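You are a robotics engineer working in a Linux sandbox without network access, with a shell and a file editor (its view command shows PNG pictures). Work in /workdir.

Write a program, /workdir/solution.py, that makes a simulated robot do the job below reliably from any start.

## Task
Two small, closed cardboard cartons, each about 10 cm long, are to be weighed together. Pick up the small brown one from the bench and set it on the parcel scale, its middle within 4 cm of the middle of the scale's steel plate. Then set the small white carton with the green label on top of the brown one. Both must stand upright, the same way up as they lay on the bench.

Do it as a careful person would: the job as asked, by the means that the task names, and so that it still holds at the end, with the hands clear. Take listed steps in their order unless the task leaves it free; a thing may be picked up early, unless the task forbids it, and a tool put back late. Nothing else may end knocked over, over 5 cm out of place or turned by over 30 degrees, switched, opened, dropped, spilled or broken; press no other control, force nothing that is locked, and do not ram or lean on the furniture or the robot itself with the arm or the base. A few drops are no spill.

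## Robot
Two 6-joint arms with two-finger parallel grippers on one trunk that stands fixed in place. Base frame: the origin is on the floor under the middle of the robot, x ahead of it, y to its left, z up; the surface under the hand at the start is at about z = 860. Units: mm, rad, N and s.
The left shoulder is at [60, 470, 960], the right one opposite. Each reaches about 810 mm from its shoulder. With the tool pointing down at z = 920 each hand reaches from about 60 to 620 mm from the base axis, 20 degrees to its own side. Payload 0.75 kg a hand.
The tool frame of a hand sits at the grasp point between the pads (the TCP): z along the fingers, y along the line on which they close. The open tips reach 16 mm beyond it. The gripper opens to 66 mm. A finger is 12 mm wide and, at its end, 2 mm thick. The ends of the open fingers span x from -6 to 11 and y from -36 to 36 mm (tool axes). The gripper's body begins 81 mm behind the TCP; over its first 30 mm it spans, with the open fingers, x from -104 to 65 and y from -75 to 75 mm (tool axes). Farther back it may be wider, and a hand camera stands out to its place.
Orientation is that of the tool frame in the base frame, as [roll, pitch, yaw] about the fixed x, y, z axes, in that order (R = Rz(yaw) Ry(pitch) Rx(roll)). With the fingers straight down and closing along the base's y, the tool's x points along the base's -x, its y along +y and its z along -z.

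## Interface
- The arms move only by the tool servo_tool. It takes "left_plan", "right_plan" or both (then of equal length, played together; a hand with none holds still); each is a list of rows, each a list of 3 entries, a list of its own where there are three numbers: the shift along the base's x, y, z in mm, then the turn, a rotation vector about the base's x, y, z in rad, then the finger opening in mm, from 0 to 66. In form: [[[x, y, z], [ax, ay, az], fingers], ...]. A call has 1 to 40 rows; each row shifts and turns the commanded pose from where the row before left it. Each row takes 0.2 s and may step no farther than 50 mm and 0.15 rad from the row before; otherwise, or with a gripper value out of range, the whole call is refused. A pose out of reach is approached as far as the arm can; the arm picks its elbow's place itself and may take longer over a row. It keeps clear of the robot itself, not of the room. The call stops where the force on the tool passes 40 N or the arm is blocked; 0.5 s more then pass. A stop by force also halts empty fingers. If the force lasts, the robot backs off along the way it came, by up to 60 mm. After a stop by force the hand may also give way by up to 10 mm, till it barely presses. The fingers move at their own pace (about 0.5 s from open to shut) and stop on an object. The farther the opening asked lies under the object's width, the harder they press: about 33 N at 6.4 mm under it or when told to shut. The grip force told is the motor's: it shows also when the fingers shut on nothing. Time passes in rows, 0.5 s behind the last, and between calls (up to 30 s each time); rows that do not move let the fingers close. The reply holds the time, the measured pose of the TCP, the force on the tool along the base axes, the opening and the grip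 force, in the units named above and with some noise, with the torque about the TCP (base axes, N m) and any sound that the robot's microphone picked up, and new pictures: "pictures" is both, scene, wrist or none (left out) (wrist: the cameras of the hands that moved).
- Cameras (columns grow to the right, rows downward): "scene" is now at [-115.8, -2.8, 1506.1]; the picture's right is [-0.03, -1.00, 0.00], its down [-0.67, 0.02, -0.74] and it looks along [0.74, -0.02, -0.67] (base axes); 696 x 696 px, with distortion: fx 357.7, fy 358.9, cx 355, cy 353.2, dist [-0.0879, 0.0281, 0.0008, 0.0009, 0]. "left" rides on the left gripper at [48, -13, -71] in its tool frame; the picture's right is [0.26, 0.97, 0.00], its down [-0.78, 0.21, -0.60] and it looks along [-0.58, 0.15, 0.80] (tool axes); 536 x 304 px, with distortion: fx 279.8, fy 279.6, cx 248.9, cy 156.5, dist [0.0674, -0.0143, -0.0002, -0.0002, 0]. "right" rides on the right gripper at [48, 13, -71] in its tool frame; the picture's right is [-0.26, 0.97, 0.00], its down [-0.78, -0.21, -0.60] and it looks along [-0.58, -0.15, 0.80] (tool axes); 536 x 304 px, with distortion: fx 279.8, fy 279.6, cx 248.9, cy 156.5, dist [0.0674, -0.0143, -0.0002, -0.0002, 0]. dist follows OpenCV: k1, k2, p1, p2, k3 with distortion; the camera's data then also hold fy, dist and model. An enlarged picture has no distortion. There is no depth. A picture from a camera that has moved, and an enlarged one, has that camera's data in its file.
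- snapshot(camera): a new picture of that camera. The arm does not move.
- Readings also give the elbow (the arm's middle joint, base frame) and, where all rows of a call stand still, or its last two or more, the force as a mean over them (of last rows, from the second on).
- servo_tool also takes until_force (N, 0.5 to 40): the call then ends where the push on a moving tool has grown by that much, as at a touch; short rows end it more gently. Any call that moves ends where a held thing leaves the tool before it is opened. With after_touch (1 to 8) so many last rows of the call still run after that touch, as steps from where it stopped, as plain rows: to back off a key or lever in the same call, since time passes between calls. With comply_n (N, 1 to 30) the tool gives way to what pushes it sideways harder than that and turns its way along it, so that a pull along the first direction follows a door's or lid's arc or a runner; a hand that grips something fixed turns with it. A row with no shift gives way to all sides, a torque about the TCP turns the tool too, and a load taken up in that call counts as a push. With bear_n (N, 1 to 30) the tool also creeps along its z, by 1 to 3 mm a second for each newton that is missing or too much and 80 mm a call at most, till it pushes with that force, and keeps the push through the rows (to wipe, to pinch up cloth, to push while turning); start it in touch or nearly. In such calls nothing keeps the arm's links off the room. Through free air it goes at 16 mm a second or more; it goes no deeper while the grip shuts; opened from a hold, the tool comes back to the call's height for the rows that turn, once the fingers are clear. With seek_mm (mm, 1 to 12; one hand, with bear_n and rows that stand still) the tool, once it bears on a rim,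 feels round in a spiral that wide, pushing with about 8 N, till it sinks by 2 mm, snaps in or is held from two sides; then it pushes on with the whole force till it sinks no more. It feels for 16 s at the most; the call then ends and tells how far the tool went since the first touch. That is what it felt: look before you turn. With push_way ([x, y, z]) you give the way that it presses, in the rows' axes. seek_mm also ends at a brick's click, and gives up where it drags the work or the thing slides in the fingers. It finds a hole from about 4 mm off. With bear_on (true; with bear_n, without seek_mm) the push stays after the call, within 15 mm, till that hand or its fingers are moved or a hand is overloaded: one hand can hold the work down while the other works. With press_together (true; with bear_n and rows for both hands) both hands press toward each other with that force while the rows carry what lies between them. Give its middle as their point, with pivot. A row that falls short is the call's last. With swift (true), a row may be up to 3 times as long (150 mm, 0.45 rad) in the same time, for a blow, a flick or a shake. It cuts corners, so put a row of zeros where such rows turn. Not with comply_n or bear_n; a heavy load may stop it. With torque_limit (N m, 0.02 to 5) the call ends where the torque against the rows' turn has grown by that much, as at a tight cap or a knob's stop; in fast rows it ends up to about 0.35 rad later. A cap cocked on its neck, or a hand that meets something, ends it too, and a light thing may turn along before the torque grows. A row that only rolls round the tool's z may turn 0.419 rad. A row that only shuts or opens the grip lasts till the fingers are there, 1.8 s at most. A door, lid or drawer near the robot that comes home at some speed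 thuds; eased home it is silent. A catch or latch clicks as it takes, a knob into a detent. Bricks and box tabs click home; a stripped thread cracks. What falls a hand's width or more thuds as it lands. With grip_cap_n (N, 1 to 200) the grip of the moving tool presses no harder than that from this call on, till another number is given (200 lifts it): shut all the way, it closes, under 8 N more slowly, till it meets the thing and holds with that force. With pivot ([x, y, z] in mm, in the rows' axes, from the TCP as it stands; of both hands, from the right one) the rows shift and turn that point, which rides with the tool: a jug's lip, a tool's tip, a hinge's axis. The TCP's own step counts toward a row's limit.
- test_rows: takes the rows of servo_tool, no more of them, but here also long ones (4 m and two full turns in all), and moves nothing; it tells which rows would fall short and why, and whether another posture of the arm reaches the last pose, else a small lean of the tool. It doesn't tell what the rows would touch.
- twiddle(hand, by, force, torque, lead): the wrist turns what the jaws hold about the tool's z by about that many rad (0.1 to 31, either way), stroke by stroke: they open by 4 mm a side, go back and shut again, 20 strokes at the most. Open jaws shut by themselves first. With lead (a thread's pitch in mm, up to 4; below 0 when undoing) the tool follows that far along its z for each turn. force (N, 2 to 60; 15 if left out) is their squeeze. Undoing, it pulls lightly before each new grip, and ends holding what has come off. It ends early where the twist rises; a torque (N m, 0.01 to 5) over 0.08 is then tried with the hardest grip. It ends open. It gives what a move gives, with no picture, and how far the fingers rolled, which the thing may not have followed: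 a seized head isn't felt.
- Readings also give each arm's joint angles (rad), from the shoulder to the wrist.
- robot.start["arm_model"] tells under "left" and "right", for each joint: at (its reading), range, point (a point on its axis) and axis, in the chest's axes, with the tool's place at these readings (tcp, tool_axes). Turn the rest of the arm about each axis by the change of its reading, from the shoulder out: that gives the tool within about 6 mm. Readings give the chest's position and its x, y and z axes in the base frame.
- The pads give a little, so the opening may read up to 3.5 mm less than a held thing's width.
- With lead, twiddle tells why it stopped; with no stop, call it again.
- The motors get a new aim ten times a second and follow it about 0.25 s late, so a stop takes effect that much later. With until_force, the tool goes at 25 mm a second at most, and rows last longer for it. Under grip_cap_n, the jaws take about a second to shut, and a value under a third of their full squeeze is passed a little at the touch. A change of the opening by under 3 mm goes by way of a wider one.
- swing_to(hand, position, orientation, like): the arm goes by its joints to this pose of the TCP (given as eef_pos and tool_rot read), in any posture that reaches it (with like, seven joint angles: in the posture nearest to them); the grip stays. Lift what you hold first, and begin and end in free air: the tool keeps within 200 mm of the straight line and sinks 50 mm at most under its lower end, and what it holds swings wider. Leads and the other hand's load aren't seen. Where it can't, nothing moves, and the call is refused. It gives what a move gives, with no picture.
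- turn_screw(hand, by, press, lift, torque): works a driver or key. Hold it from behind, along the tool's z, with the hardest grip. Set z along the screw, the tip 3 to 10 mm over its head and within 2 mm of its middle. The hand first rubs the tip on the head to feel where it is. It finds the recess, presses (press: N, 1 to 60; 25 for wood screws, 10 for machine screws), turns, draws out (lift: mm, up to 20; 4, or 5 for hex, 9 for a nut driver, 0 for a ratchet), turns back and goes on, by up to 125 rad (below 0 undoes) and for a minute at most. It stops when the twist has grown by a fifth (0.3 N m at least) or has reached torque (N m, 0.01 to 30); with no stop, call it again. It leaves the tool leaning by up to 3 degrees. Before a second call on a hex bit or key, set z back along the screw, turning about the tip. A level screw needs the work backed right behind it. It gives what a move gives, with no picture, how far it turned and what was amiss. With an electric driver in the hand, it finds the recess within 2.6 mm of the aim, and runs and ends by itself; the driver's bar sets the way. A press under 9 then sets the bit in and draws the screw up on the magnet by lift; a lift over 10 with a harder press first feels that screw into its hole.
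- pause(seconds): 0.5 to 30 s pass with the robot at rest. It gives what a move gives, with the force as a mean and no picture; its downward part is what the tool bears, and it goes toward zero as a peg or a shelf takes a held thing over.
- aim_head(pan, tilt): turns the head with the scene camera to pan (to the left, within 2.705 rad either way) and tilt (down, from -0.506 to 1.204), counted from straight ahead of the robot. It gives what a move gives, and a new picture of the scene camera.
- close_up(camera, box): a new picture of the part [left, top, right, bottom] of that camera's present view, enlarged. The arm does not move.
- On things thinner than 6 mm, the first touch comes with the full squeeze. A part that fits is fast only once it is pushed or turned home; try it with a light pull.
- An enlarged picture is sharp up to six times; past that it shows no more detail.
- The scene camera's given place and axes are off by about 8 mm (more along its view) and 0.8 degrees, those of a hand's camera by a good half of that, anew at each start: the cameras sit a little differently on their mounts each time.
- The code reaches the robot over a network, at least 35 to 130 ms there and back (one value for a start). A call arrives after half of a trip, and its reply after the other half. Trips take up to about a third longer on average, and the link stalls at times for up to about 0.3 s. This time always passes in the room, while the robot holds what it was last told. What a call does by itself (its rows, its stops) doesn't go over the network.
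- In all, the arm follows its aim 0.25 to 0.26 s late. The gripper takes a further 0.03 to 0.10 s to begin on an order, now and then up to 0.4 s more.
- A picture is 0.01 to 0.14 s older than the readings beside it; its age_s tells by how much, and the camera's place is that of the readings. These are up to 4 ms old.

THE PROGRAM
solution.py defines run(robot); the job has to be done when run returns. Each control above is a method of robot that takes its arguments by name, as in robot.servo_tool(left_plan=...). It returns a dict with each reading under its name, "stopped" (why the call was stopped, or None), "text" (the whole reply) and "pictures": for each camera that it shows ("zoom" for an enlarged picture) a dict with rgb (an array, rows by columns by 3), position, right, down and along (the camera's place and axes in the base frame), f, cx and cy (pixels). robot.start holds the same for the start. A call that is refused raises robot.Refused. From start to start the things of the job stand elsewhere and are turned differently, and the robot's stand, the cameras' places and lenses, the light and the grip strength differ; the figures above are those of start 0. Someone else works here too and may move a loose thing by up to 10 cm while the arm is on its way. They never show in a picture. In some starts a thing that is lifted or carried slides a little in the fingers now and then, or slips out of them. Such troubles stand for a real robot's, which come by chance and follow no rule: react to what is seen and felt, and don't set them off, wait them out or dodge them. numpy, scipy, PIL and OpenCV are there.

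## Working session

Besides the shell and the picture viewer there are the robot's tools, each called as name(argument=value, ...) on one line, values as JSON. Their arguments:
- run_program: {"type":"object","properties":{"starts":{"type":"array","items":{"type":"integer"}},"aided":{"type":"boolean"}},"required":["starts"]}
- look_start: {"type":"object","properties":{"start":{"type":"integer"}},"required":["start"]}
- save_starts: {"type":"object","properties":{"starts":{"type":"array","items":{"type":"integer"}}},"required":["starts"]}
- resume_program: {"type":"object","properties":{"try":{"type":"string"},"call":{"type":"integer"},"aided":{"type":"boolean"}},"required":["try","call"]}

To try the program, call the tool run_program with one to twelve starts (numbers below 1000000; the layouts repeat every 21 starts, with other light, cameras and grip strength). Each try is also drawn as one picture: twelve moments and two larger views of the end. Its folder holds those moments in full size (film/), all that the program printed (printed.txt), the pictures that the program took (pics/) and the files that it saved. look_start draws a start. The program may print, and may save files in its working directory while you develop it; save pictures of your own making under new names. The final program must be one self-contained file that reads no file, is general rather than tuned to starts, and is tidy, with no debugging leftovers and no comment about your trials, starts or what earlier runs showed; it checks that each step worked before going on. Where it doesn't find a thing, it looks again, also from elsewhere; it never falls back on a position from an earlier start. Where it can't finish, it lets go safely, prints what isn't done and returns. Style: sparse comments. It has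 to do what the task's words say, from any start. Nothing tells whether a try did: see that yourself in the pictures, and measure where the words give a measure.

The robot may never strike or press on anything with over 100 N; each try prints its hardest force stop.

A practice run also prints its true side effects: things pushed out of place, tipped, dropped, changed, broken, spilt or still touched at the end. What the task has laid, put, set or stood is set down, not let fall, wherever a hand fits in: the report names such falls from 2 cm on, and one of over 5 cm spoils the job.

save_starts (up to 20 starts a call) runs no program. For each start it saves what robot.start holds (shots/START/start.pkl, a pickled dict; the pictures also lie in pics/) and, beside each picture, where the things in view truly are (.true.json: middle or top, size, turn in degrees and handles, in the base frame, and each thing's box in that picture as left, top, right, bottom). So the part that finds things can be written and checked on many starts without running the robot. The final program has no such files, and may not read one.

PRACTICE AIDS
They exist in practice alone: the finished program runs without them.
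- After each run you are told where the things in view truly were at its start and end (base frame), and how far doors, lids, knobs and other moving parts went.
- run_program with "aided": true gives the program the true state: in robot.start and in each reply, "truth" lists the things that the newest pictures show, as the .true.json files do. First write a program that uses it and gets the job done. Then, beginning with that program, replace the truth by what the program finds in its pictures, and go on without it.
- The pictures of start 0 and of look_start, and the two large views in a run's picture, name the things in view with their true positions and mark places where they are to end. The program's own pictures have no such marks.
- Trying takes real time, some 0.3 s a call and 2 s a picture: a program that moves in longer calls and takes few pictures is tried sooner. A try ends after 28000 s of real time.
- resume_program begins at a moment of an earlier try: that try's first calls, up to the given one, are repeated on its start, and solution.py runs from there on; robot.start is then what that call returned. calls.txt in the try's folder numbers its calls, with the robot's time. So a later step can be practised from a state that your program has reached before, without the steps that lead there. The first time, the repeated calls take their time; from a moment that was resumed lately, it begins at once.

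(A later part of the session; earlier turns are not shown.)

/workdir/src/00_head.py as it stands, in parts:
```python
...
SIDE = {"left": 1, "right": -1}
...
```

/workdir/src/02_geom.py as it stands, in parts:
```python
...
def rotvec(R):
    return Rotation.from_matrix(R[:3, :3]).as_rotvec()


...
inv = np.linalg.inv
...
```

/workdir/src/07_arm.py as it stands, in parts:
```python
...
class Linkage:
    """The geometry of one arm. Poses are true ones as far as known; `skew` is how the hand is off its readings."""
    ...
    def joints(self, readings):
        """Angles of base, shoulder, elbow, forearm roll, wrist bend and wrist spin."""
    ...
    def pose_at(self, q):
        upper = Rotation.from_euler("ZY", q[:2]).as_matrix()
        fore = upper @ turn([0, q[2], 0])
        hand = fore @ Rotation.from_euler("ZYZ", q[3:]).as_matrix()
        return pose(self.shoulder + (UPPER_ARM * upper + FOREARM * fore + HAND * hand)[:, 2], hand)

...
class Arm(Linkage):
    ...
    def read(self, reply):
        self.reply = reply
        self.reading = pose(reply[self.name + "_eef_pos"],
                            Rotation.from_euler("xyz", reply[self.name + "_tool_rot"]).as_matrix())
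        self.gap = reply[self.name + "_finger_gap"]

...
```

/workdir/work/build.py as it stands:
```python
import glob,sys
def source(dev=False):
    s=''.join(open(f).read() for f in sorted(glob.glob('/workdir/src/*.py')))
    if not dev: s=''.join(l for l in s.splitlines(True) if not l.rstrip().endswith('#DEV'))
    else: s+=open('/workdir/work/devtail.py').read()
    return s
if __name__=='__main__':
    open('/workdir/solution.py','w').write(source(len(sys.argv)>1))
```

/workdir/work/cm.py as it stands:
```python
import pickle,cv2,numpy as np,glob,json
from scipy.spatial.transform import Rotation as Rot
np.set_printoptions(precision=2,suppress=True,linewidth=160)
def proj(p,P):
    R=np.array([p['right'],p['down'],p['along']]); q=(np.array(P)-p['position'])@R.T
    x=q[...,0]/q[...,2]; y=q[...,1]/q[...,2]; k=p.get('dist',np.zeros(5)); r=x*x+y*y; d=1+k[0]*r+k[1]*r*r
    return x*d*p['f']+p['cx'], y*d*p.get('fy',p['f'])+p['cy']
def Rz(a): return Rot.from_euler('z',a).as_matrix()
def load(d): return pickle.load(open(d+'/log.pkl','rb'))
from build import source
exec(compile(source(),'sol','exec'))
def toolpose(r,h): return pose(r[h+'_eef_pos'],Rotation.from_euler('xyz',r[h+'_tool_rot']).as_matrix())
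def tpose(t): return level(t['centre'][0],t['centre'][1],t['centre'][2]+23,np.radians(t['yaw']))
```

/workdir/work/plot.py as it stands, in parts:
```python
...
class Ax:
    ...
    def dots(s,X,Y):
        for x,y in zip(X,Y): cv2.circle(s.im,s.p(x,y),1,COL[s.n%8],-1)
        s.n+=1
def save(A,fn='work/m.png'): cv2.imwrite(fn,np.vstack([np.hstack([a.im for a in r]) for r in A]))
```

```bash
cd /workdir && python work/show.py runs/011_start17 play,grip,miss 100 150; python work/show.py runs/011_start17 play,grip,miss 180 224
```

```text
100 play r z[231.4 -523.7 1097.8] lag[-1.4 3.7 -17.8] s-0/8 --18/35 +-26/-26 --13/-12 +-1/13 -8/10 F[9 -1 7] g65.7 
105 play l z[532.0 148.8 967.8] lag[1.4 4.0 4.2] s--10/12 +-12/15 --16/9 --8/1 +19/-4 +1/-3 F[-27 11 -5] g66.3 
106 grip l z[532.1 148.6 967.7] lag[1.3 4.2 4.3] s--7/12 +-12/23 --45/9 -0/1 +19/21 +1/-8 F[-25 11 -5] g66.3 
107 play l z[498.5 102.9 935.0] lag[7.4 -0.7 19.9] s--7/12 --12/23 +-45/9 +0/1 -19/21 -1/-8 F[30 -15 0] g66.3 
108 grip l z[498.2 102.6 934.7] lag[7.7 -0.4 20.2] s--6/12 --34/23 +-45/-7 +0/11 -8/21 --8/-8 F[30 -15 1] g66.3 
108 miss [9.1 -6.9 17.0] c30
109 play l z[504.3 98.6 941.4] lag[-0.5 -0.3 0.5] s--6/12 --34/23 +-45/-7 +0/11 -8/21 +-8/-8 F[27 -14 2] g66.3 
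110 grip l z[504.2 98.7 940.6] lag[-0.4 -0.4 1.3] s--5/12 --39/23 +-45/3 +0/6 -0/21 +-8/5 F[27 -14 2] g66.3 
110 miss [1.4 0.3 1.0] c18
111 play l z[502.1 97.3 930.8] lag[0.3 -1.9 1.4] s--5/12 --39/23 +-45/3 -0/6 -0/21 +-8/5 F[27 -14 0] g66.3 
112 play l z[502.1 95.8 930.4] lag[0.3 -0.4 1.8] s--7/12 --40/23 +-45/3 --1/6 --5/21 +-8/8 F[9 -4 -4] g66.3 
113 grip l z[502.1 95.7 930.8] lag[0.3 -0.3 1.4] s--8/12 --41/23 +-45/-1 -3/6 --3/21 +-8/3 F[9 -4 -4] g66.3 
113 miss [1.0 -0.5 1.0] c8
114 play l z[501.2 93.9 914.6] lag[0.2 -0.7 10.1] s--8/12 +-41/23 +-45/-1 -3/6 --3/21 +-8/3 F[2 -1 5] g66.3 
115 play l z[500.2 87.9 912.2] lag[0.2 3.2 5.0] s--13/12 --41/15 +-45/10 -3/6 --19/21 +-8/10 F[25 -13 -2] g66.3 
116 play l z[499.0 88.0 906.4] lag[0.4 0.9 3.3] s--12/12 --45/15 +-45/17 -2/6 --19/21 +-8/8 F[27 -15 -1] g66.3 
117 play l z[496.7 86.8 891.8] lag[1.7 -0.1 10.4] s--12/12 +-43/15 +-45/14 -3/6 --16/21 --8/4 F[-1 2 3] g66.3 
118 play l z[504.4 75.0 906.7] lag[-7.0 9.5 -12.0] s--15/12 --43/15 --45/12 -3/6 --23/21 +-8/4 F[13 -7 -5] g66.3 
119 play l z[499.4 92.9 901.1] lag[-1.3 -7.0 -1.7] s+-4/12 --50/15 +-28/12 +6/6 +10/21 --8/-4 F[24 -15 -2] g66.3 
120 play l z[502.1 88.6 914.3] lag[-2.9 -0.3 -6.3] s--4/1 --43/15 --28/2 +6/9 +10/14 --5/-4 F[-1 1 -7] g66.3 
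121 play l z[501.8 93.2 915.1] lag[-1.5 -2.4 1.5] s+-7/1 --43/15 +-12/2 +6/8 +10/6 --2/-4 F[22 -13 -3] g66.3 
122 play l z[502.8 92.6 924.8] lag[-1.3 0.7 0.4] s+-7/-3 --46/15 --12/4 +6/8 +10/3 --6/-4 F[2 -2 -7] g66.3 
123 play l z[506.0 104.2 962.9] lag[0.3 -0.6 -1.5] s+-7/-3 --51/15 --3/4 +6/7 +10/1 -1/-4 F[0 -2 -8] g66.3 
124 play l z[225.7 519.7 1090.6] lag[4.3 0.3 -10.6] s+-7/-3 --45/15 +-11/4 +6/7 +10/5 --1/-4 F[10 5 6] g66.3 
129 play l z[530.9 157.2 966.6] lag[-2.2 0.7 5.4] s--7/9 +-18/15 --11/17 -6/-7 +10/-5 +6/-4 F[-25 10 -5] g66.3 
130 grip l z[530.8 156.9 966.7] lag[-2.1 1.0 5.3] s--6/9 +-18/4 --4/17 -4/-7 +10/-2 +6/5 F[-23 10 -4] g66.3 
131 play l z[500.0 106.9 943.4] lag[5.6 -1.7 11.7] s--6/9 +-18/4 +-4/17 +4/-7 -10/-2 -6/5 F[11 -5 3] g66.3 
132 grip l z[499.9 106.9 943.3] lag[5.7 -1.7 11.8] s--7/9 +-18/-6 +-4/1 +4/2 -2/-2 -2/5 F[5 -2 3] g66.3 
132 miss [7.0 -5.8 8.6] c30
133 play l z[501.7 100.9 937.2] lag[2.0 -0.4 5.2] s--7/9 +-18/-6 +-4/1 +4/2 -2/-2 +2/5 F[14 -8 3] g66.3 
134 grip l z[501.5 101.2 936.1] lag[2.2 -0.7 6.3] s--8/9 +-18/-6 +-4/-12 +4/7 -7/-2 +2/-4 F[13 -6 2] g66.3 
134 miss [3.1 -2.3 5.1] c18
135 play l z[499.0 98.3 932.6] lag[3.7 -0.5 -0.6] s--8/9 +-18/-6 --4/-12 +4/7 -7/-2 +2/-4 F[-4 4 1] g66.3 
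136 play l z[505.8 101.4 934.4] lag[-3.1 -3.6 -2.4] s+-6/9 +-18/1 --15/-12 +4/6 -4/-2 +2/-0 F[-17 9 -2] g66.3 
137 play l z[504.4 97.3 933.5] lag[-1.7 0.5 -1.5] s--6/2 +-18/3 +-11/-12 -4/6 -1/-2 +2/2 F[-19 11 -2] g66.3 
138 grip l z[504.0 97.1 933.2] lag[-1.3 0.7 -1.2] s--6/2 +-18/4 +-11/-11 -4/6 -7/-2 +2/1 F[-19 11 -1] g66.3 
138 miss [-0.9 1.5 -0.4] c8
139 play l z[504.0 97.0 933.2] lag[-1.2 1.1 -0.8] s--6/2 +-18/4 --11/-11 -4/6 +7/-2 -2/1 F[-18 10 -2] g66.3 
140 play l z[503.5 96.8 932.0] lag[-0.7 1.3 0.4] s--6/2 +-18/5 --10/-11 -4/6 +7/3 --2/1 F[-8 5 2] g66.3 
141 play l z[502.5 97.3 931.2] lag[0.3 0.8 1.2] s--6/2 --18/3 +-8/-11 -4/6 +7/6 --2/1 F[4 -1 -2] g66.3 
142 grip l z[502.4 97.1 931.4] lag[0.4 1.0 1.0] s--6/2 --21/3 +-8/-11 -5/6 +7/7 --1/1 F[-0 0 -3] g66.3 
142 miss [-0.0 -0.1 1.1] c8
143 play l z[502.0 95.3 927.5] lag[-0.0 0.5 -2.7] s--6/2 +-21/3 +-8/-11 -5/6 -7/7 +-1/1 F[4 -2 6] g66.3 
144 play l z[501.1 94.0 921.4] lag[0.0 -0.5 -4.1] s--4/2 +-21/5 +-8/-13 -4/6 -11/7 +-1/-2 F[3 -1 6] g66.3 
145 play l z[499.6 92.6 913.6] lag[0.7 -1.4 -3.8] s--2/2 +-21/7 +-8/-17 -3/6 -15/7 +-1/-2 F[3 -1 6] g66.3 
146 play l z[498.2 90.6 902.0] lag[1.2 -1.6 0.3] s--1/2 +-21/13 +-8/-27 -2/6 -21/7 +-1/-5 F[-19 12 0] g66.3 
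147 play l z[499.8 87.0 897.9] lag[-1.2 -0.3 -3.1] s--2/2 +-21/11 +-8/-24 -1/6 -11/7 +-1/-0 F[2 1 4] g66.3 
148 play l z[498.9 84.4 890.9] lag[-1.2 0.0 -3.6] s--3/2 +-21/6 +-8/-14 -2/6 -5/7 +-1/2 F[3 0 6] g66.3 
149 grip l z[498.9 84.0 890.1] lag[-1.2 0.4 -2.8] s--3/2 +-21/4 +-8/-12 -5/6 -8/7 +-1/0 F[14 -6 9] g58.4 
150 grip l z[498.9 84.0 890.1] lag[-1.2 0.4 -2.8] s--3/2 +-21/4 +-8/-12 -5/6 -8/7 +-1/0 F[13 -5 9] g58.4 
181 play r z[297.1 21.8 964.9] lag[-1.2 -3.6 7.1] s+26/8 +-16/35 --26/20 --24/-12 +-1/-12 +23/10 F[-5 -19 -4] g65.7 
182 grip r z[297.1 21.9 965.0] lag[-1.2 -3.7 7.0] s+26/5 +-16/26 --34/20 --9/-12 +-1/10 +23/9 F[-5 -18 -4] g65.7 
183 play r z[328.7 29.4 952.4] lag[11.9 -6.5 2.3] s-26/5 +-16/26 --34/20 +-9/-12 +-1/10 -23/9 F[-9 -22 -5] g65.7 
184 grip r z[328.8 29.5 952.4] lag[11.8 -6.6 2.3] s-4/5 +-16/30 --50/20 +-9/-1 +-1/26 --1/9 F[-9 -20 -5] g65.7 
184 miss [10.2 8.6 -3.3] c30
185 play r z[339.0 19.0 924.5] lag[4.9 5.7 17.2] s-4/5 +-16/30 +-50/20 --9/-1 --1/26 +-1/9 F[2 4 6] g65.7 
186 grip r z[339.3 18.6 924.1] lag[4.6 6.1 17.6] s-1/5 +-16/27 +-50/-17 --7/-1 -13/26 +-1/9 F[0 3 6] g65.7 
186 miss [12.0 -3.9 14.2] c18
187 play r z[344.1 28.4 935.0] lag[1.0 -4.2 -3.0] s-1/5 --16/27 --50/-17 +-7/-1 -13/26 +-1/9 F[1 5 -5] g65.7 
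188 play r z[343.0 23.0 931.3] lag[2.1 1.2 0.7] s--3/5 --17/27 +-41/-17 +-7/-1 +16/26 --1/2 F[6 18 -1] g65.7 
189 grip r z[343.4 22.4 931.4] lag[1.7 1.8 0.6] s--5/5 --17/27 +-41/-17 +-7/-3 +16/18 --3/2 F[7 18 -1] g65.7 
189 miss [2.6 -1.3 -0.9] c8
190 play r z[347.3 24.1 930.4] lag[-1.6 0.3 1.3] s--5/5 +-17/27 --41/-17 --7/-3 -16/18 --3/2 F[-10 -21 -2] g65.7 
191 grip r z[347.9 24.3 930.3] lag[-2.2 0.1 1.4] s--2/5 +-17/23 --37/-17 --9/-3 -14/18 -2/2 F[-9 -21 -2] g65.7 
191 miss [-1.4 -0.6 2.1] c8
192 play r z[345.6 24.8 922.5] lag[1.7 0.0 1.6] s+-2/5 +-17/23 +-37/-17 --9/-3 -14/18 +2/2 F[3 4 6] g65.7 
193 play r z[347.5 25.4 914.6] lag[1.5 -0.2 2.0] s--2/1 +-17/22 +-37/-16 +-6/-3 -8/18 +2/-0 F[2 4 6] g65.7 
194 play r z[350.2 25.4 908.7] lag[0.4 0.3 0.4] s--4/1 +-17/26 --37/-25 +-6/-1 -14/18 +2/-1 F[-5 -8 3] g65.7 
195 play r z[352.4 24.4 899.9] lag[-0.2 1.7 1.6] s--5/1 +-17/29 --43/-25 --6/-1 -19/18 +2/-3 F[-9 -18 0] g65.7 
196 play r z[354.8 26.1 891.4] lag[-1.0 0.4 2.6] s--4/1 +-17/29 +-43/-25 --6/-1 -13/18 +2/-2 F[0 4 6] g65.7 
197 play r z[355.5 26.4 883.9] lag[-0.1 0.5 2.6] s--3/1 +-17/27 +-43/-20 --7/-1 -6/18 +2/3 F[2 6 6] g65.7 
198 grip r z[355.6 26.3 882.3] lag[-0.2 0.6 4.2] s--3/1 +-17/26 +-43/-19 --7/-1 -2/18 +2/7 F[-0 0 4] g58.8 
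199 grip r z[355.6 26.3 882.3] lag[-0.2 0.6 4.2] s--3/1 +-17/26 +-43/-19 --7/-1 -2/18 +2/7 F[1 0 6] g58.8 
200 play r z[356.7 27.5 916.6] lag[-1.3 -0.6 1.9] s--3/1 --17/26 --43/-19 +-7/-1 +2/18 -2/7 F[-0 -3 -10] g58.8 
201 play r z[421.3 -28.7 970.7] lag[-0.1 -0.5 4.2] s--3/1 +-25/26 +-34/-19 +-7/0 -2/13 --3/7 F[2 5 6] g58.8 
202 grip r z[421.5 -28.8 969.9] lag[-0.3 -0.4 5.0] s--1/1 +-25/26 +-34/-29 +-7/-6 -14/13 -2/7 F[2 5 4] g58.8 
203 play r z[488.7 -107.7 1018.0] lag[-1.5 -1.0 1.0] s--1/1 +-25/26 +-34/-29 +-7/-6 -14/13 -2/7 F[0 -1 2] g58.8 
204 grip r z[488.7 -107.8 1017.6] lag[-1.5 -0.9 1.4] s-0/1 +-25/21 +-34/-22 +-7/-7 -14/13 -5/7 F[-0 -1 2] g58.8 
205 play r z[522.2 -164.4 1017.2] lag[-0.6 -0.6 -1.1] s-0/1 +-25/21 +-34/-22 +-7/-7 -14/13 -5/7 F[3 3 5] g58.8 
206 grip r z[522.2 -164.4 1016.9] lag[-0.6 -0.6 -0.8] s-1/1 +-25/18 +-34/-15 +-7/-10 -11/13 -6/7 F[2 2 4] g58.8 
207 play r z[521.0 -166.3 997.3] lag[0.3 1.4 2.9] s+1/1 +-25/18 +-34/-15 --7/-10 -11/13 +6/7 F[5 5 5] g58.8 
208 play r z[522.2 -164.7 1000.3] lag[-0.9 -0.2 -0.1] s+1/4 --25/16 --34/-18 --10/-10 -10/13 +6/12 F[0 -1 -9] g58.8 
209 play r z[522.0 -164.5 998.9] lag[-0.7 -0.4 -2.7] s+1/4 --26/16 +-33/-18 --9/-10 -12/13 -6/7 F[21 17 3] g58.8 
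210 play r z[520.3 -164.7 993.5] lag[1.0 -0.2 -1.3] s+1/4 +-24/16 +-33/-21 --8/-10 -19/13 +4/7 F[5 4 6] g58.8 
211 play r z[520.6 -164.4 989.3] lag[0.7 -0.5 -1.1] s+1/3 +-24/18 +-33/-23 --9/-10 -19/13 +4/9 F[-6 -4 -1] g58.8 
212 play r z[521.1 -164.4 986.3] lag[0.2 -0.5 -2.1] s+1/3 +-24/17 +-33/-21 --11/-10 -15/13 +4/11 F[5 4 7] g58.8 
213 play r z[521.4 -164.5 982.3] lag[-0.1 -0.4 -2.1] s+1/3 +-24/15 +-33/-18 --13/-10 -12/13 +4/11 F[4 3 7] g58.8 
214 play r z[521.8 -163.9 981.7] lag[-0.5 -1.0 -5.5] s+1/3 +-24/15 +-33/-15 --16/-10 -11/13 +4/16 F[11 11 15] g58.8 
215 play r z[522.1 -163.7 981.6] lag[-0.8 -1.2 -9.4] s-1/1 +-24/17 +-33/-20 +-9/-10 -19/13 +4/11 F[10 10 17] g58.8 
216 play r z[522.0 -165.0 985.0] lag[0.1 1.3 -3.4] so-2/1 o-24/20 o-33/-27 o-9/-2 o32/13 o4/3 F[-12 -10 -8] g58.8 
217 grip r z[521.7 -164.2 985.6] lag[0.4 0.5 -4.0] so-1/2 o-24/20 o-28/-22 o-10/-3 o25/6 o6/5 F[-9 -6 -7] g66.2 
218 play r z[520.8 -165.9 990.0] lag[0.2 2.3 -3.5] s+-1/2 --24/20 +-28/-22 --10/-3 -25/6 +6/5 F[7 6 -4] g66.2 
219 play r z[521.6 -164.4 998.2] lag[-2.6 0.9 -2.9] s+-1/4 --22/20 --28/-16 --13/-3 +13/6 +6/9 F[3 2 -5] g66.2 
220 play r z[517.2 -162.3 1006.3] lag[-0.1 -1.1 -2.3] s+-1/8 --23/20 --20/-16 --14/-3 +13/4 +6/12 F[-3 -2 -9] g66.2 
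221 play r z[514.9 -162.6 1011.3] lag[0.2 -0.6 1.5] s+-1/7 --18/20 --24/-16 +-12/-3 +13/12 -6/12 F[-1 -2 -9] g66.2 
222 play r z[508.1 -161.1 1038.7] lag[0.9 -1.7 1.4] s+-1/7 --19/20 --26/-16 +-12/-5 +13/16 -5/12 F[-0 -1 -8] g66.2 
223 play r z[229.7 -524.0 1095.8] lag[0.3 4.0 -15.8] s--1/4 --24/20 +-20/-16 --12/-5 +13/9 -3/12 F[8 -2 5] g66.2 
```

```bash
cd /workdir && cat work/cm.py; python - <<'E'
import sys; sys.path.insert(0,'work')
from cm import *
L=load('runs/011_start17')
for e in L:
    if e['tag']=='play' and e['call'] in (114,): print(e['text']); print(e['joints'])
E
ls runs/011_start17; head -c 1500 runs/011_start17/calls.txt
```

```text
import pickle,cv2,numpy as np,glob,json
from scipy.spatial.transform import Rotation as Rot
np.set_printoptions(precision=2,suppress=True,linewidth=160)
def proj(p,P):
    R=np.array([p['right'],p['down'],p['along']]); q=(np.array(P)-p['position'])@R.T
    x=q[...,0]/q[...,2]; y=q[...,1]/q[...,2]; k=p.get('dist',np.zeros(5)); r=x*x+y*y; d=1+k[0]*r+k[1]*r*r
    return x*d*p['f']+p['cx'], y*d*p.get('fy',p['f'])+p['cy']
def Rz(a): return Rot.from_euler('z',a).as_matrix()
def load(d): return pickle.load(open(d+'/log.pkl','rb'))
from build import source
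exec(compile(source(),'sol','exec'))
def toolpose(r,h): return pose(r[h+'_eef_pos'],Rotation.from_euler('xyz',r[h+'_tool_rot']).as_matrix())
def tpose(t): return level(t['centre'][0],t['centre'][1],t['centre'][2]+23,np.radians(t['yaw']))
clock: 158.0
left_eef_pos: [501.2, 93.9, 914.6]
left_tool_rot: [-3.124, 0.592, 1.155]
left_contact_force: [2.5, -0.7, 4.9]
left_wrist_torque: [0.16, 0.27, -0.16]
left_finger_gap: 66.3
left_finger_force: 0.0
left_joint angles: [0.513, 0.845, 0.0, 0.841, 0.595, 1.438, -1.555]
left_elbow: [289.4, 338.6, 1115.2]
right_eef_pos: [229.3, -523.1, 1096.6]
right_tool_rot: [3.119, 0.023, 3.095]
right_contact_force: [3.9, -0.2, 0.9]
right_wrist_torque: [-0.07, -0.11, -0.04]
right_finger_gap: 65.7
right_finger_force: 0.1
right_joint angles: [-0.335, -0.6, 0.0, 1.988, 0.028, 1.74, -0.283]
right_elbow: [-55.2, -431.1, 1241.0]
left joints allow a turn about the tool's z of: [1.396, -4.538]
chest position: [-0.1, 0.0, 959.9]
chest axes: [[1.0, 0.0, 0.0], [0.0, 1.0, 0.0], [0.0, 0.0, 1.0]]
head pan, tilt: [0.002, 0.798]
[0.513, 0.845, 0.0, 0.841, 0.595, 1.438, -1.555]
calls.txt
film
film.png
log.pkl
pics
printed.txt
solution.py
1 1.3 s aim_head
2 4.1 s servo_tool
3 8.8 s servo_tool
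4 8.9 s snapshot
5 10.3 s close_up
6 10.4 s close_up
7 13.0 s close_up
8 13.4 s close_up
9 16.6 s close_up
10 22.8 s servo_tool
11 23.5 s servo_tool
12 29.3 s servo_tool
13 29.3 s snapshot
14 29.4 s close_up
15 29.5 s close_up
16 30.2 s close_up
17 31.9 s close_up
18 35.1 s close_up
19 41.2 s servo_tool
20 42.0 s servo_tool
21 44.3 s servo_tool
22 45.0 s servo_tool
23 46.2 s servo_tool
24 46.9 s servo_tool
25 47.8 s servo_tool
26 48.6 s servo_tool
27 49.5 s servo_tool
28 50.2 s servo_tool
29 51.0 s servo_tool
30 51.8 s servo_tool
31 52.6 s servo_tool
32 53.4 s servo_tool
33 54.9 s servo_tool
34 55.7 s servo_tool
35 56.9 s servo_tool
36 57.6 s servo_tool
37 60.0 s servo_tool
38 60.8 s servo_tool
39 63.2 s servo_tool
40 64.0 s servo_tool
41 66.5 s servo_tool
42 67.2 s servo_tool
43 69.5 s servo_tool
44 70.2 s servo_tool
45 71.3 s servo_tool
46 72.1 s servo_tool
47 72.9 s servo_tool
48 73.7 s servo_tool
49 74.4 s servo_tool
50 75.2 s servo_tool
51 76.0 s servo_tool
52 76.7 s servo_tool
53 78.3 s servo_tool
54 79.0 s servo_tool
55 79.8 s servo_tool
56 80.5 s servo_tool
57 81.3 s servo_tool
58 82.4 s servo_tool
59 87.8 s servo_tool
60 87.9 s snapshot
61 88.0 s close_up
62 88.0 s close_up
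63 88.7 s close_up
64 95.3 s servo_tool
65 96.0 s servo_tool
66 98.7 s servo_tool
67 99.4 s servo_tool
68 100.5 s servo_tool
69 101.3 s servo_tool
70 103.3 s servo_tool
71 104.1 s servo_tool
72 104.8 s servo_tool
73 105.6 s servo_tool
74 107.5
```

```bash
cd /workdir && cat work/plot.py | head -40; cat > work/jm.py <<'E'
import sys,re; sys.path.insert(0,'work')
from cm import *
def jac(A,q):
    T=A.pose_at(q); J=[]
    for d in np.eye(6)*1e-5:
        U=A.pose_at(q+d); J.append(np.r_[(U-T)[:3,3]/1e-5/1000, rotvec(U@inv(T))/1e-5])
    return np.array(J).T
def data(run,arm):
    A=Linkage(SIDE[arm]); out=[]; cmd=None
    for e in load(run):
        if e['tag'] in('play','grip') and e['arm']==arm:
            q=A.joints(e['reading']); qa=A.joints(e['aim'])
            if e['tag']=='play': cmd=qa+e['slack'][0]*(1-e['sense'])+e['slack'][1]*e['sense']
            if cmd is None: continue
            m=np.array(eval(re.search(arm+r'_wrist_torque: (.*)',e['text']).group(1)))
            tau=jac(A,q).T@np.r_[e['force'],m]
            out.append(dict(call=e['call'],tag=e['tag'],q=q,cmd=cmd,tau=tau,hold=e['gap']<63,stopped=e['stopped'],J=np.array(e['joints']),aim=qa))
            if e['stopped']: cmd=None
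    return out
if __name__=='__main__':
    D=data(sys.argv[1],sys.argv[2]); last=None
    for d in D:
        if not int(sys.argv[3])<=d['call']<=int(sys.argv[4]): last=d; continue
        mv=d['q']-last['q'] if last else 0*d['q']
        print(d['call'],d['tag'][0],'H' if d['hold'] else ' ',' | '.join('%5.0f %4.0f %5.2f'%(mv[j]*1e3,(d['cmd']-d['q'])[j]*1e3,-d['tau'][j]) for j in range(6)))
        last=d
E
python work/jm.py runs/011_start17 left 100 175
```

```text
import cv2,numpy as np
COL=[(200,0,0),(0,0,220),(0,150,0),(0,150,200),(150,0,150),(150,150,0),(0,0,0),(120,120,120)]
class Ax:
    def __init__(s,t,xr,yr,w=300,h=220):
        s.im=np.full((h,w,3),255,'u1'); s.xr,s.yr,s.w,s.h,s.n=xr,yr,w,h,0
        cv2.rectangle(s.im,(0,0),(w-1,h-1),(0,0,0)); p=s.p(0,0); cv2.line(s.im,(p[0],0),(p[0],h),(200,200,200)); cv2.line(s.im,(0,p[1]),(w,p[1]),(200,200,200))
        cv2.putText(s.im,'%s x%s y%s'%(t,xr,yr),(3,12),0,.33,(0,0,0))
    def p(s,x,y): return int((x-s.xr[0])/(s.xr[1]-s.xr[0])*s.w),int(s.h-(y-s.yr[0])/(s.yr[1]-s.yr[0])*s.h)
    def dots(s,X,Y):
        for x,y in zip(X,Y): cv2.circle(s.im,s.p(x,y),1,COL[s.n%8],-1)
        s.n+=1
def save(A,fn='work/m.png'): cv2.imwrite(fn,np.vstack([np.hstack([a.im for a in r]) for r in A]))
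105 p    -661   -6  3.11 |  1470   25 -2.32 | -1322  -53 -5.53 |  -627    2 -0.54 |   -87   27 -5.38 |  1302   -9  0.03
106 g      -0   -6  2.63 |     1   23 -2.05 |    -2  -51 -5.16 |    -0    2 -0.62 |     0   27 -5.09 |    -1   -8 -0.02
107 p    -101   -5 -3.92 |     8  -39  0.88 |    93  -11  5.93 |     5   13  0.27 |   -82    5  6.33 |   -45  -10 -0.07
108 g      -1   -5 -4.17 |    -2  -37  1.27 |     5  -16  6.15 |    -0   13  0.29 |    -4    9  6.29 |    -1   -9 -0.03
109 p      -6   -5 -3.66 |   -17  -40  1.23 |     3    6  5.65 |    16    5  0.27 |   -41   -1  5.75 |    -5    8  0.00
110 g       0   -5 -3.57 |     0  -41  1.11 |     2    4  5.65 |    -0    5  0.30 |    -1   -0  5.77 |    -0    8  0.04
111 p      -3   -8 -3.43 |    -1  -41  0.59 |    36    2  5.48 |    -4   -1  0.02 |   -29   -6  5.74 |    22    8 -0.00
112 p      -1   -9 -1.69 |    -1  -42 -2.50 |     4   -2  0.29 |    -5    4 -0.75 |    -8   -3  1.74 |     9    2  0.00
113 g      -0   -8 -1.63 |     0  -42 -2.21 |    -2   -1  0.40 |     0    4 -0.71 |     1   -4  1.70 |     1    1 -0.00
114 p      -4   -9 -0.47 |    22    7  2.59 |    14   -6  1.69 |    -2    4  0.45 |   -20    1  0.16 |     5    2  0.04
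115 p     -11   -8 -3.85 |    -2  -50  0.11 |    12    9  4.96 |    -1    3 -0.06 |   -28   -6  5.34 |    15    2  0.00
116 p      -1  -10 -3.66 |    -1  -46  0.81 |    22    7  5.92 |    -3    4  0.14 |   -17   -8  5.83 |     9   -1  0.00
117 p      -4  -11 -0.11 |    16    5  1.28 |    19   -3  0.29 |    -3    5  0.14 |   -21   -3 -0.64 |    -1   -9 -0.04
118 p     -11   -7 -1.72 |    -3  -42 -2.44 |   -42   -9  1.08 |    -1    4 -0.52 |   -24   -3  2.48 |     6    3 -0.01
119 p      24   -1 -2.70 |   -13  -41  0.55 |    41   -0  5.57 |     0    9  0.51 |    41   12  5.94 |    -8   -5  0.02
120 p      -5   -7 -0.18 |    -0  -42 -4.03 |   -45   -9 -2.26 |     6    8 -0.76 |    21    5  0.06 |   -10   -1 -0.00
121 p       7   -4 -2.41 |    -2  -47 -0.32 |     1    4  4.39 |     1    8  0.07 |    16    2  5.21 |     1   -7 -0.02
122 p      -0   -3 -0.15 |    -3  -52 -3.78 |   -26   -1 -1.45 |     2    7 -0.57 |    20    1  0.84 |   -23    2 -0.00
123 p      21   -3  0.40 |   -27  -43 -4.55 |   -76  -13 -2.14 |     4    7 -0.59 |    95    6  0.54 |   -35   -1  0.04
124 p     749   11 -0.27 | -1449  -12 -0.01 |  1281   20  3.78 |   621  -10 -0.36 |   161   -8  2.64 | -1252    8 -0.02
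129 p    -645   -6  2.83 |  1405    1 -2.39 | -1214   -2 -5.83 |  -620    4 -0.71 |  -160   -2 -5.06 |  1279    7  0.02
130 g      -1   -6  2.51 |     0    1 -1.65 |    -1   -1 -5.09 |     0    4 -0.60 |     0   -2 -4.66 |    -1    7  0.00
131 p    -104   -8 -1.67 |     4   -8  1.83 |    73   -3  3.11 |    -9    4  0.19 |   -91   -1  2.10 |   -46    1 -0.05
132 g      -0   -8 -0.59 |    -0   -8  1.46 |     1   -4  1.74 |    -0    4  0.22 |    -1   -0  0.84 |     0    1 -0.03
133 p     -10   -8 -1.67 |     1   -7  1.94 |    18  -16  3.87 |     2    8  0.56 |   -45    8  2.85 |    16   -6  0.03
134 g       0   -8 -1.95 |    -2   -5  1.43 |     7  -22  3.40 |    -0    9  0.36 |    -5   13  2.61 |     2   -9  0.05
135 p      -8   -5  0.01 |    -1    3 -0.00 |    12  -18 -1.18 |     3    6 -0.12 |   -12    4 -1.38 |    -3    1 -0.03
136 p      10    1  2.31 |     7    3 -1.57 |   -19  -10 -4.46 |     1    4 -0.37 |     1   -0 -3.94 |     2    2  0.03
137 p      -8   -6  2.01 |    -0    5 -1.39 |     4  -11 -4.79 |    -1    3 -0.54 |   -12    8 -4.14 |     4    1  0.02
138 g      -1   -5  2.10 |     1    4 -0.98 |    -1  -11 -4.44 |    -0    4 -0.33 |     1    7 -3.98 |    -0    1  0.02
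139 p      -0   -5  1.86 |     1    5 -1.24 |    -2  -10 -4.35 |     0    5 -0.45 |     2    5 -3.74 |     1   -3 -0.05
140 p      -1   -5  0.94 |     3    2  0.90 |    -2   -7 -1.16 |     1    4 -0.07 |     3    7 -1.62 |    -4   -2 -0.06
141 p       1   -5 -1.03 |     0  -21 -0.82 |     3  -11  0.41 |    -2    6 -0.22 |     3    7  1.02 |    -2   -0 -0.00
142 g      -0   -5  0.02 |    -0  -21 -1.59 |    -1  -11 -0.89 |     0    6 -0.19 |     0    7  0.09 |    -1    0  0.01
143 p      -3   -5 -0.67 |     1    7  3.20 |    12  -10  2.47 |    -1    3  0.43 |   -17    7  0.59 |    14    0 -0.01
144 p      -3   -4 -0.50 |     5   12  2.95 |    12  -11  1.96 |    -2    1  0.37 |   -14    7  0.17 |     3    2 -0.00
145 p      -4   -3 -0.72 |     3   18  3.28 |    20  -24  2.28 |    -3    1  0.43 |   -21   14  0.35 |    11   -2 -0.00
146 p      -4   -3  2.05 |    21   11 -1.30 |    -1  -23 -5.12 |    -3    1 -0.75 |    -6    8 -4.62 |     1    1 -0.03
147 p      -4   -5 -1.25 |    10    8  2.40 |    -4   -8  1.49 |    -4    1  0.01 |   -17   -3  0.07 |     7    5 -0.01
148 p      -5   -5 -0.84 |     4    8  3.00 |    17   -8  1.92 |    -5    4  0.30 |   -26    1  0.14 |    11    3 -0.01
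149 g H    -0   -4 -2.55 |    -0    9  5.62 |     4  -12  5.66 |    -3    7  0.69 |    -5    6  2.40 |    -1    4 -0.03
150 g H     0   -5 -2.59 |    -0    9  5.44 |     0  -12  5.35 |    -1    8  0.62 |    -0    7  2.20 |     1    3 -0.02
151 p H    -0   -4 -0.55 |    -0  -45 -4.87 |   -43  -19 -2.11 |    15    9 -0.87 |    66   11  0.77 |   -42   -7  0.01
152 p H    -1   -5 -0.37 |   -10  -55 -4.70 |   -26   -3 -1.94 |     6    5 -0.77 |    13    2  0.82 |   -16    5  0.02
153 p H  -157   -4 -2.87 |  -320  -41 -1.58 |   517    0  4.25 |    70   -4  0.12 |  -536   -3  3.47 |  -455    0  0.08
154 g H    -2   -3 -2.39 |    -1  -41 -2.19 |     1   -0  3.69 |     4   -7  0.11 |    -3    0  3.25 |    -5    6  0.07
155 p H  -157   -2 -0.54 |   -87  -42 -1.65 |   165    8  4.12 |   474  -15  0.03 |  -271   -9  2.61 |  -919   13  0.07
156 g H     0   -2 -0.26 |    -0  -42 -1.67 |     1    7  3.99 |    -0  -15  0.06 |    -0   -9  2.52 |     2   11  0.04
157 p H  -158    2 -1.19 |   -70    8  1.34 |   116   -1 -0.44 |   611  -14 -0.07 |   130  -18 -0.58 | -1066   10  0.08
158 g H     0    2 -1.08 |     2    6  0.57 |    -1    0 -1.61 |    -1  -13  0.03 |     2  -21 -1.03 |     1    9  0.01
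159 p H  -207    0 -2.60 |   272  -12 -1.61 |  -460   17 -5.07 |    81   -3  0.50 |   639  -31 -3.45 |  -686  -15 -0.07
160 g H    -0    1 -2.56 |     1  -12 -1.29 |    -1   17 -4.75 |    -0   -3  0.41 |     1  -32 -3.33 |     0  -15 -0.03
161 p H    -1    0  0.01 |     6  -16  2.08 |    12   40  1.32 |    -7   -3 -0.61 |   -15  -46 -0.19 |   -43  -18 -0.02
162 p H    -1    1  1.59 |     1  -52 -0.71 |    29   38  3.66 |     1    4 -0.35 |   -34  -42  3.23 |    -9  -16  0.05
163 p H     0    1  1.46 |    -0  -59 -2.09 |     2   40  2.31 |     1   11  0.17 |    -3  -42  2.89 |     3  -18  0.10
164 p H    -1    1  2.47 |     1  -62 -1.35 |     9   39  4.53 |    12    9 -0.26 |   -10  -41  4.29 |    -9  -18  0.02
165 p H     1    1  2.46 |    -3  -56 -1.01 |    11   37  4.60 |     1   10 -0.28 |   -12  -42  4.16 |    -6  -22  0.05
166 p H    -1    1  0.16 |    -1   -6  2.21 |    13   26  1.59 |    10    2 -0.41 |   -10  -37 -0.05 |   -15  -14  0.02
167 p H     0    1 -2.44 |    13   -9  0.15 |   -18   23 -4.46 |    -2   -5  0.28 |     1  -39 -3.63 |     5   -3  0.05
168 p H    -2    3  1.95 |    -3   -5  7.31 |    11   32  7.23 |     9  -17 -1.56 |   -10  -37  2.33 |   -15   -9  0.11
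169 p H    -0    3 -1.12 |    -2  -33 -2.40 |     0   21 -3.79 |    -2   -5  0.74 |     4  -31 -1.71 |    12  -12  0.02
170 g       0    3 -0.60 |     1  -34 -2.08 |    -4   25 -2.39 |    -7    2  0.48 |     3  -35 -0.96 |     4  -16 -0.00
171 p       0   -1 -0.10 |    -4  -57 -4.05 |    -4   24 -1.75 |     6    5  0.87 |     6  -32  0.82 |     3  -20  0.04
172 p      -8   -1  0.18 |   -15  -55 -3.65 |    -7   19 -1.58 |   -18   -3  0.60 |    15  -29  0.80 |    -3  -18 -0.06
173 p      -4   -2 -0.74 |   -10  -54 -3.93 |   -13   20 -1.98 |     5    8  0.72 |    25  -32  0.56 |    18  -12  0.02
174 p      -9    0  0.01 |   -10  -54 -3.92 |    -7   16 -1.79 |     6    1  0.91 |    19  -32  0.76 |    -1   -8  0.02
175 p     -12   -3 -0.17 |   -27  -52 -3.92 |   -45   13 -1.85 |   -15   -9  0.63 |    58  -24  0.70 |    30   -6  0.02
```

```bash
cd /workdir && python - <<'E'
import re
s=open('work/jm.py').read()
s=s.replace("tau=jac(A,q).T@np.r_[e['force'],m]","J=jac(A,q); F=np.array(e['force']); tau=J.T@np.r_[F,m]; tw=J.T@np.r_[F,m+np.cross(-0.2*e['reading'][:3,2],F)]; tau=tw")
open('work/jm.py','w').write(s)
E
python work/jm.py runs/011_start17 left 100 175 | cut -c1-125 | head -60; python - <<'E'
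import sys; sys.path.insert(0,'/workdir/work')
import os; os.chdir('/workdir')
from jm import *
D=data('runs/011_start17','left')
for d in D[::12]: print(d['call'],np.round(d['q'],3).tolist(),d['J'].tolist(), np.round((d['J'][[0,1,3,4,5,6]]-d['q'])*1e3))
E
```

```text
105 p    -661   -6 -0.17 |  1470   25  2.40 | -1322  -53 -0.81 |  -627    2 -0.14 |   -87   27  0.38 |  1302   -9  0.03
106 g      -0   -6 -0.51 |     1   23  2.46 |    -2  -51 -0.65 |    -0    2 -0.15 |     0   27  0.43 |    -1   -8 -0.02
107 p    -101   -5 -0.15 |     8  -39 -4.61 |    93  -11  0.44 |     5   13  0.12 |   -82    5 -0.33 |   -45  -10 -0.07
108 g      -1   -5 -0.39 |    -2  -37 -4.24 |     5  -16  0.64 |    -0   13  0.12 |    -4    9 -0.39 |    -1   -9 -0.03
109 p      -6   -5 -0.33 |   -17  -40 -3.80 |     3    6  0.62 |    16    5  0.10 |   -41   -1 -0.29 |    -5    8  0.00
110 g       0   -5 -0.17 |     0  -41 -4.02 |     2    4  0.52 |    -0    5  0.09 |    -1   -0 -0.38 |    -0    8  0.04
111 p      -3   -8 -0.06 |    -1  -41 -4.47 |    36    2  0.42 |    -4   -1 -0.17 |   -29   -6 -0.34 |    22    8 -0.00
112 p      -1   -9 -0.56 |    -1  -42 -4.13 |     4   -2 -1.34 |    -5    4 -0.13 |    -8   -3 -0.28 |     9    2  0.00
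113 g      -0   -8 -0.53 |     0  -42 -3.79 |    -2   -1 -1.18 |     0    4 -0.15 |     1   -4 -0.25 |     1    1 -0.00
114 p      -4   -9 -0.19 |    22    7  2.13 |    14   -6  1.23 |    -2    4 -0.03 |   -20    1 -0.35 |     5    2  0.04
115 p     -11   -8 -0.69 |    -2  -50 -4.57 |    12    9  0.28 |    -1    3 -0.02 |   -28   -6 -0.33 |    15    2  0.00
116 p      -1  -10 -0.18 |    -1  -46 -4.36 |    22    7  0.75 |    -3    4 -0.15 |   -17   -8 -0.40 |     9   -1  0.00
117 p      -4  -11 -0.26 |    16    5  1.49 |    19   -3  0.50 |    -3    5  0.00 |   -21   -3 -0.36 |    -1   -9 -0.04
118 p     -11   -7 -0.12 |    -3  -42 -4.70 |   -42   -9 -1.18 |    -1    4 -0.10 |   -24   -3 -0.33 |     6    3 -0.01
119 p      24   -1  0.42 |   -13  -41 -4.07 |    41   -0  0.96 |     0    9  0.09 |    41   12  0.38 |    -8   -5  0.02
120 p      -5   -7 -0.31 |    -0  -42 -3.74 |   -45   -9 -1.98 |     6    8  0.11 |    21    5  0.31 |   -10   -1 -0.00
121 p       7   -4  0.40 |    -2  -47 -4.50 |     1    4  0.21 |     1    8 -0.09 |    16    2  0.16 |     1   -7 -0.02
122 p      -0   -3  0.14 |    -3  -52 -4.14 |   -26   -1 -1.82 |     2    7  0.11 |    20    1  0.35 |   -23    2 -0.00
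123 p      21   -3  0.53 |   -27  -43 -4.69 |   -76  -13 -2.29 |     4    7  0.14 |    95    6  0.35 |   -35   -1  0.04
124 p     749   11 -0.32 | -1449  -12 -2.24 |  1281   20  1.55 |   621  -10  0.10 |   161   -8  0.40 | -1252    8 -0.02
129 p    -645   -6 -0.16 |  1405    1  2.10 | -1214   -2 -1.35 |  -620    4 -0.13 |  -160   -2  0.33 |  1279    7  0.02
130 g      -1   -6 -0.27 |     0    1  2.53 |    -1   -1 -0.92 |     0    4 -0.13 |     0   -2  0.35 |    -1    7  0.00
131 p    -104   -8 -0.30 |     4   -8 -0.22 |    73   -3  1.06 |    -9    4 -0.15 |   -91   -1 -0.35 |   -46    1 -0.05
132 g      -0   -8  0.06 |    -0   -8  0.48 |     1   -4  0.76 |    -0    4 -0.12 |    -1   -0 -0.32 |     0    1 -0.03
133 p     -10   -8  0.09 |     1   -7 -0.72 |    18  -16  1.20 |     2    8  0.04 |   -45    8 -0.32 |    16   -6  0.03
134 g       0   -8 -0.29 |    -2   -5 -1.06 |     7  -22  0.90 |    -0    9  0.04 |    -5   13 -0.37 |     2   -9  0.05
135 p      -8   -5 -0.61 |    -1    3  0.96 |    12  -18 -0.21 |     3    6  0.13 |   -12    4 -0.25 |    -3    1 -0.03
136 p      10    1  0.21 |     7    3  1.63 |   -19  -10 -1.25 |     1    4  0.00 |     1   -0 -0.13 |     2    2  0.03
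137 p      -8   -6 -0.43 |    -0    5  2.33 |     4  -11 -1.07 |    -1    3  0.01 |   -12    8  0.28 |     4    1  0.02
138 g      -1   -5 -0.29 |     1    4  2.64 |    -1  -11 -0.81 |    -0    4  0.09 |     1    7  0.34 |    -0    1  0.02
139 p      -0   -5 -0.40 |     1    5  2.22 |    -2  -10 -0.89 |     0    5  0.07 |     2    5  0.37 |     1   -3 -0.05
140 p      -1   -5 -0.12 |     3    2  2.47 |    -2   -7  0.41 |     1    4 -0.12 |     3    7  0.28 |    -4   -2 -0.06
141 p       1   -5 -0.53 |     0  -21 -1.51 |     3  -11 -0.28 |    -2    6  0.07 |     3    7  0.15 |    -2   -0 -0.00
142 g      -0   -5 -0.03 |    -0  -21 -1.45 |    -1  -11 -0.75 |     0    6  0.13 |     0    7  0.22 |    -1    0  0.01
143 p      -3   -5 -0.16 |     1    7  2.36 |    12  -10  1.63 |    -1    3 -0.17 |   -17    7 -0.35 |    14    0 -0.01
144 p      -3   -4 -0.21 |     5   12  2.42 |    12  -11  1.44 |    -2    1 -0.16 |   -14    7 -0.39 |     3    2 -0.00
145 p      -4   -3 -0.36 |     3   18  2.64 |    20  -24  1.65 |    -3    1 -0.12 |   -21   14 -0.32 |    11   -2 -0.00
146 p      -4   -3 -0.47 |    21   11  2.50 |    -1  -23 -1.32 |    -3    1 -0.14 |    -6    8 -0.10 |     1    1 -0.03
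147 p      -4   -5 -1.03 |    10    8  2.04 |    -4   -8  1.14 |    -4    1 -0.16 |   -17   -3 -0.32 |     7    5 -0.01
148 p      -5   -5 -0.57 |     4    8  2.53 |    17   -8  1.45 |    -5    4 -0.13 |   -26    1 -0.36 |    11    3 -0.01
149 g H    -0   -4 -0.88 |    -0    9  3.01 |     4  -12  3.05 |    -3    7 -0.28 |    -5    6 -0.60 |    -1    4 -0.03
150 g H     0   -5 -1.04 |    -0    9  3.03 |     0  -12  2.94 |    -1    8 -0.26 |    -0    7 -0.57 |     1    3 -0.02
151 p H    -0   -4 -0.31 |    -0  -45 -5.08 |   -43  -19 -2.32 |    15    9  0.13 |    66   11  0.36 |   -42   -7  0.01
152 p H    -1   -5 -0.07 |   -10  -55 -5.01 |   -26   -3 -2.25 |     6    5  0.12 |    13    2  0.33 |   -16    5  0.02
153 p H  -157   -4 -1.04 |  -320  -41 -4.91 |   517    0  0.91 |    70   -4  0.13 |  -536   -3 -0.39 |  -455    0  0.08
154 g H    -2   -3 -0.69 |    -1  -41 -5.33 |     1   -0  0.56 |     4   -7  0.11 |    -3    0 -0.37 |    -5    6  0.07
155 p H  -157   -2 -0.35 |   -87  -42 -4.62 |   165    8  1.15 |   474  -15  0.08 |  -271   -9 -0.37 |  -919   13  0.07
156 g H     0   -2 -0.12 |    -0  -42 -4.58 |     1    7  1.09 |    -0  -15  0.07 |    -0   -9 -0.39 |     2   11  0.04
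157 p H  -158    2 -0.66 |   -70    8  2.00 |   116   -1  0.22 |   611  -14  0.11 |   130  -18  0.34 | -1066   10  0.08
158 g H     0    2 -0.44 |     2    6  1.73 |    -1    0 -0.45 |    -1  -13  0.02 |     2  -21  0.34 |     1    9  0.01
159 p H  -207    0 -0.42 |   272  -12  1.44 |  -460   17 -2.02 |    81   -3 -0.16 |   639  -31  0.23 |  -686  -15 -0.07
160 g H    -0    1 -0.45 |     1  -12  1.66 |    -1   17 -1.79 |    -0   -3 -0.17 |     1  -32  0.25 |     0  -15 -0.03
161 p H    -1    0 -0.12 |     6  -16  1.87 |    12   40  1.11 |    -7   -3 -0.09 |   -15  -46 -0.34 |   -43  -18 -0.02
162 p H    -1    1 -0.45 |     1  -52 -3.65 |    29   38  0.72 |     1    4  0.09 |   -34  -42 -0.33 |    -9  -16  0.05
163 p H     0    1 -0.29 |    -0  -59 -4.58 |     2   40 -0.17 |     1   11  0.18 |    -3  -42 -0.20 |     3  -18  0.10
164 p H    -1    1 -0.21 |     1  -62 -5.12 |     9   39  0.76 |    12    9  0.13 |   -10  -41 -0.34 |    -9  -18  0.02
165 p H     1    1 -0.14 |    -3  -56 -4.66 |    11   37  0.94 |     1   10  0.15 |   -12  -42 -0.32 |    -6  -22  0.05
166 p H    -1    1 -0.08 |    -1   -6  1.84 |    13   26  1.22 |    10    2  0.14 |   -10  -37 -0.37 |   -15  -14  0.02
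167 p H     0    1 -0.10 |    13   -9  3.42 |   -18   23 -1.19 |    -2   -5 -0.24 |     1  -39  0.36 |     5   -3  0.05
168 p H    -2    3  0.39 |    -3   -5  5.03 |    11   32  4.94 |     9  -17  0.22 |   -10  -37 -0.08 |   -15   -9  0.11
2 [0.279, -0.412, 1.834, 0.007, 1.705, 0.287] [-0.279, -0.607, 0.0, 2.03, -0.005, 1.705, -0.288] [-558. -195.  196.  -12.   -0. -575.]
27 [-0.4, 0.767, 0.991, 0.017, 1.38, -0.43] [0.4, 0.572, 0.0, 1.187, -0.016, 1.381, 0.428] [ 800. -195.  196.  -33.    1.  858.]
39 [-0.705, 0.603, 1.124, 0.017, 1.409, 0.209] [0.705, 0.408, 0.0, 1.319, -0.016, 1.408, -0.211] [1410. -195.  195.  -33.   -1. -420.]
51 [-0.993, 0.667, 1.251, -0.017, 1.153, 0.838] [0.991, 0.471, 0.0, 1.447, 0.017, 1.154, -0.84] [ 1984.  -196.   196.    34.     1. -1678.]
108 [-0.498, 1.035, 0.591, -0.602, 1.536, 1.523] [0.499, 0.84, 0.0, 0.785, 0.602, 1.536, -1.524] [  997.  -195.   194.  1204.     0. -3047.]
120 [-0.52, 1.035, 0.655, -0.598, 1.41, 1.567] [0.52, 0.84, 0.0, 0.853, 0.599, 1.408, -1.569] [ 1040.  -195.   198.  1197.    -2. -3136.]
136 [-0.499, 0.969, 0.712, -0.593, 1.391, 1.508] [0.499, 0.773, 0.0, 0.908, 0.593, 1.391, -1.51] [  998.  -196.   196.  1186.    -0. -3018.]
148 [-0.53, 1.018, 0.77, -0.613, 1.29, 1.554] [0.532, 0.822, 0.0, 0.963, 0.611, 1.29, -1.553] [ 1062.  -196.   193.  1224.     0. -3107.]
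160 [-1.212, 0.803, 1.043, 0.643, 1.324, -1.633] [1.211, 0.607, 0.0, 1.239, -0.642, 1.323, 1.632] [ 2423.  -196.   196. -1285.    -1.  3265.]
172 [-1.224, 0.798, 1.095, 0.646, 1.261, -1.706] [1.222, 0.602, 0.0, 1.292, -0.644, 1.26, 1.703] [ 2446.  -196.   197. -1290.    -1.  3409.]
```

```bash
cd /workdir && cat > work/jm2.py <<'E'
import sys; sys.path.insert(0,'work')
from jm import *
from plot import *
rows=[]
for arm in ('left','right'):
    row=[Ax('%s j%d'%(arm,j),(-r,r),(-70,70),260,240) for j,r in enumerate((2,7,4,0.5,0.8,0.2))]
    for run in ('011_start17','011_start1','011_start2','011_start5','011_start6'):
        D=[d for d in data('runs/'+run,arm) if not d['stopped']]
        for j in range(6): row[j].dots([-d['tau'][j] for d in D],[1e3*(d['cmd']-d['q'])[j] for d in D])
    rows.append(row)
save(rows)
E
python work/jm2.py
```

```text
(no output)
```

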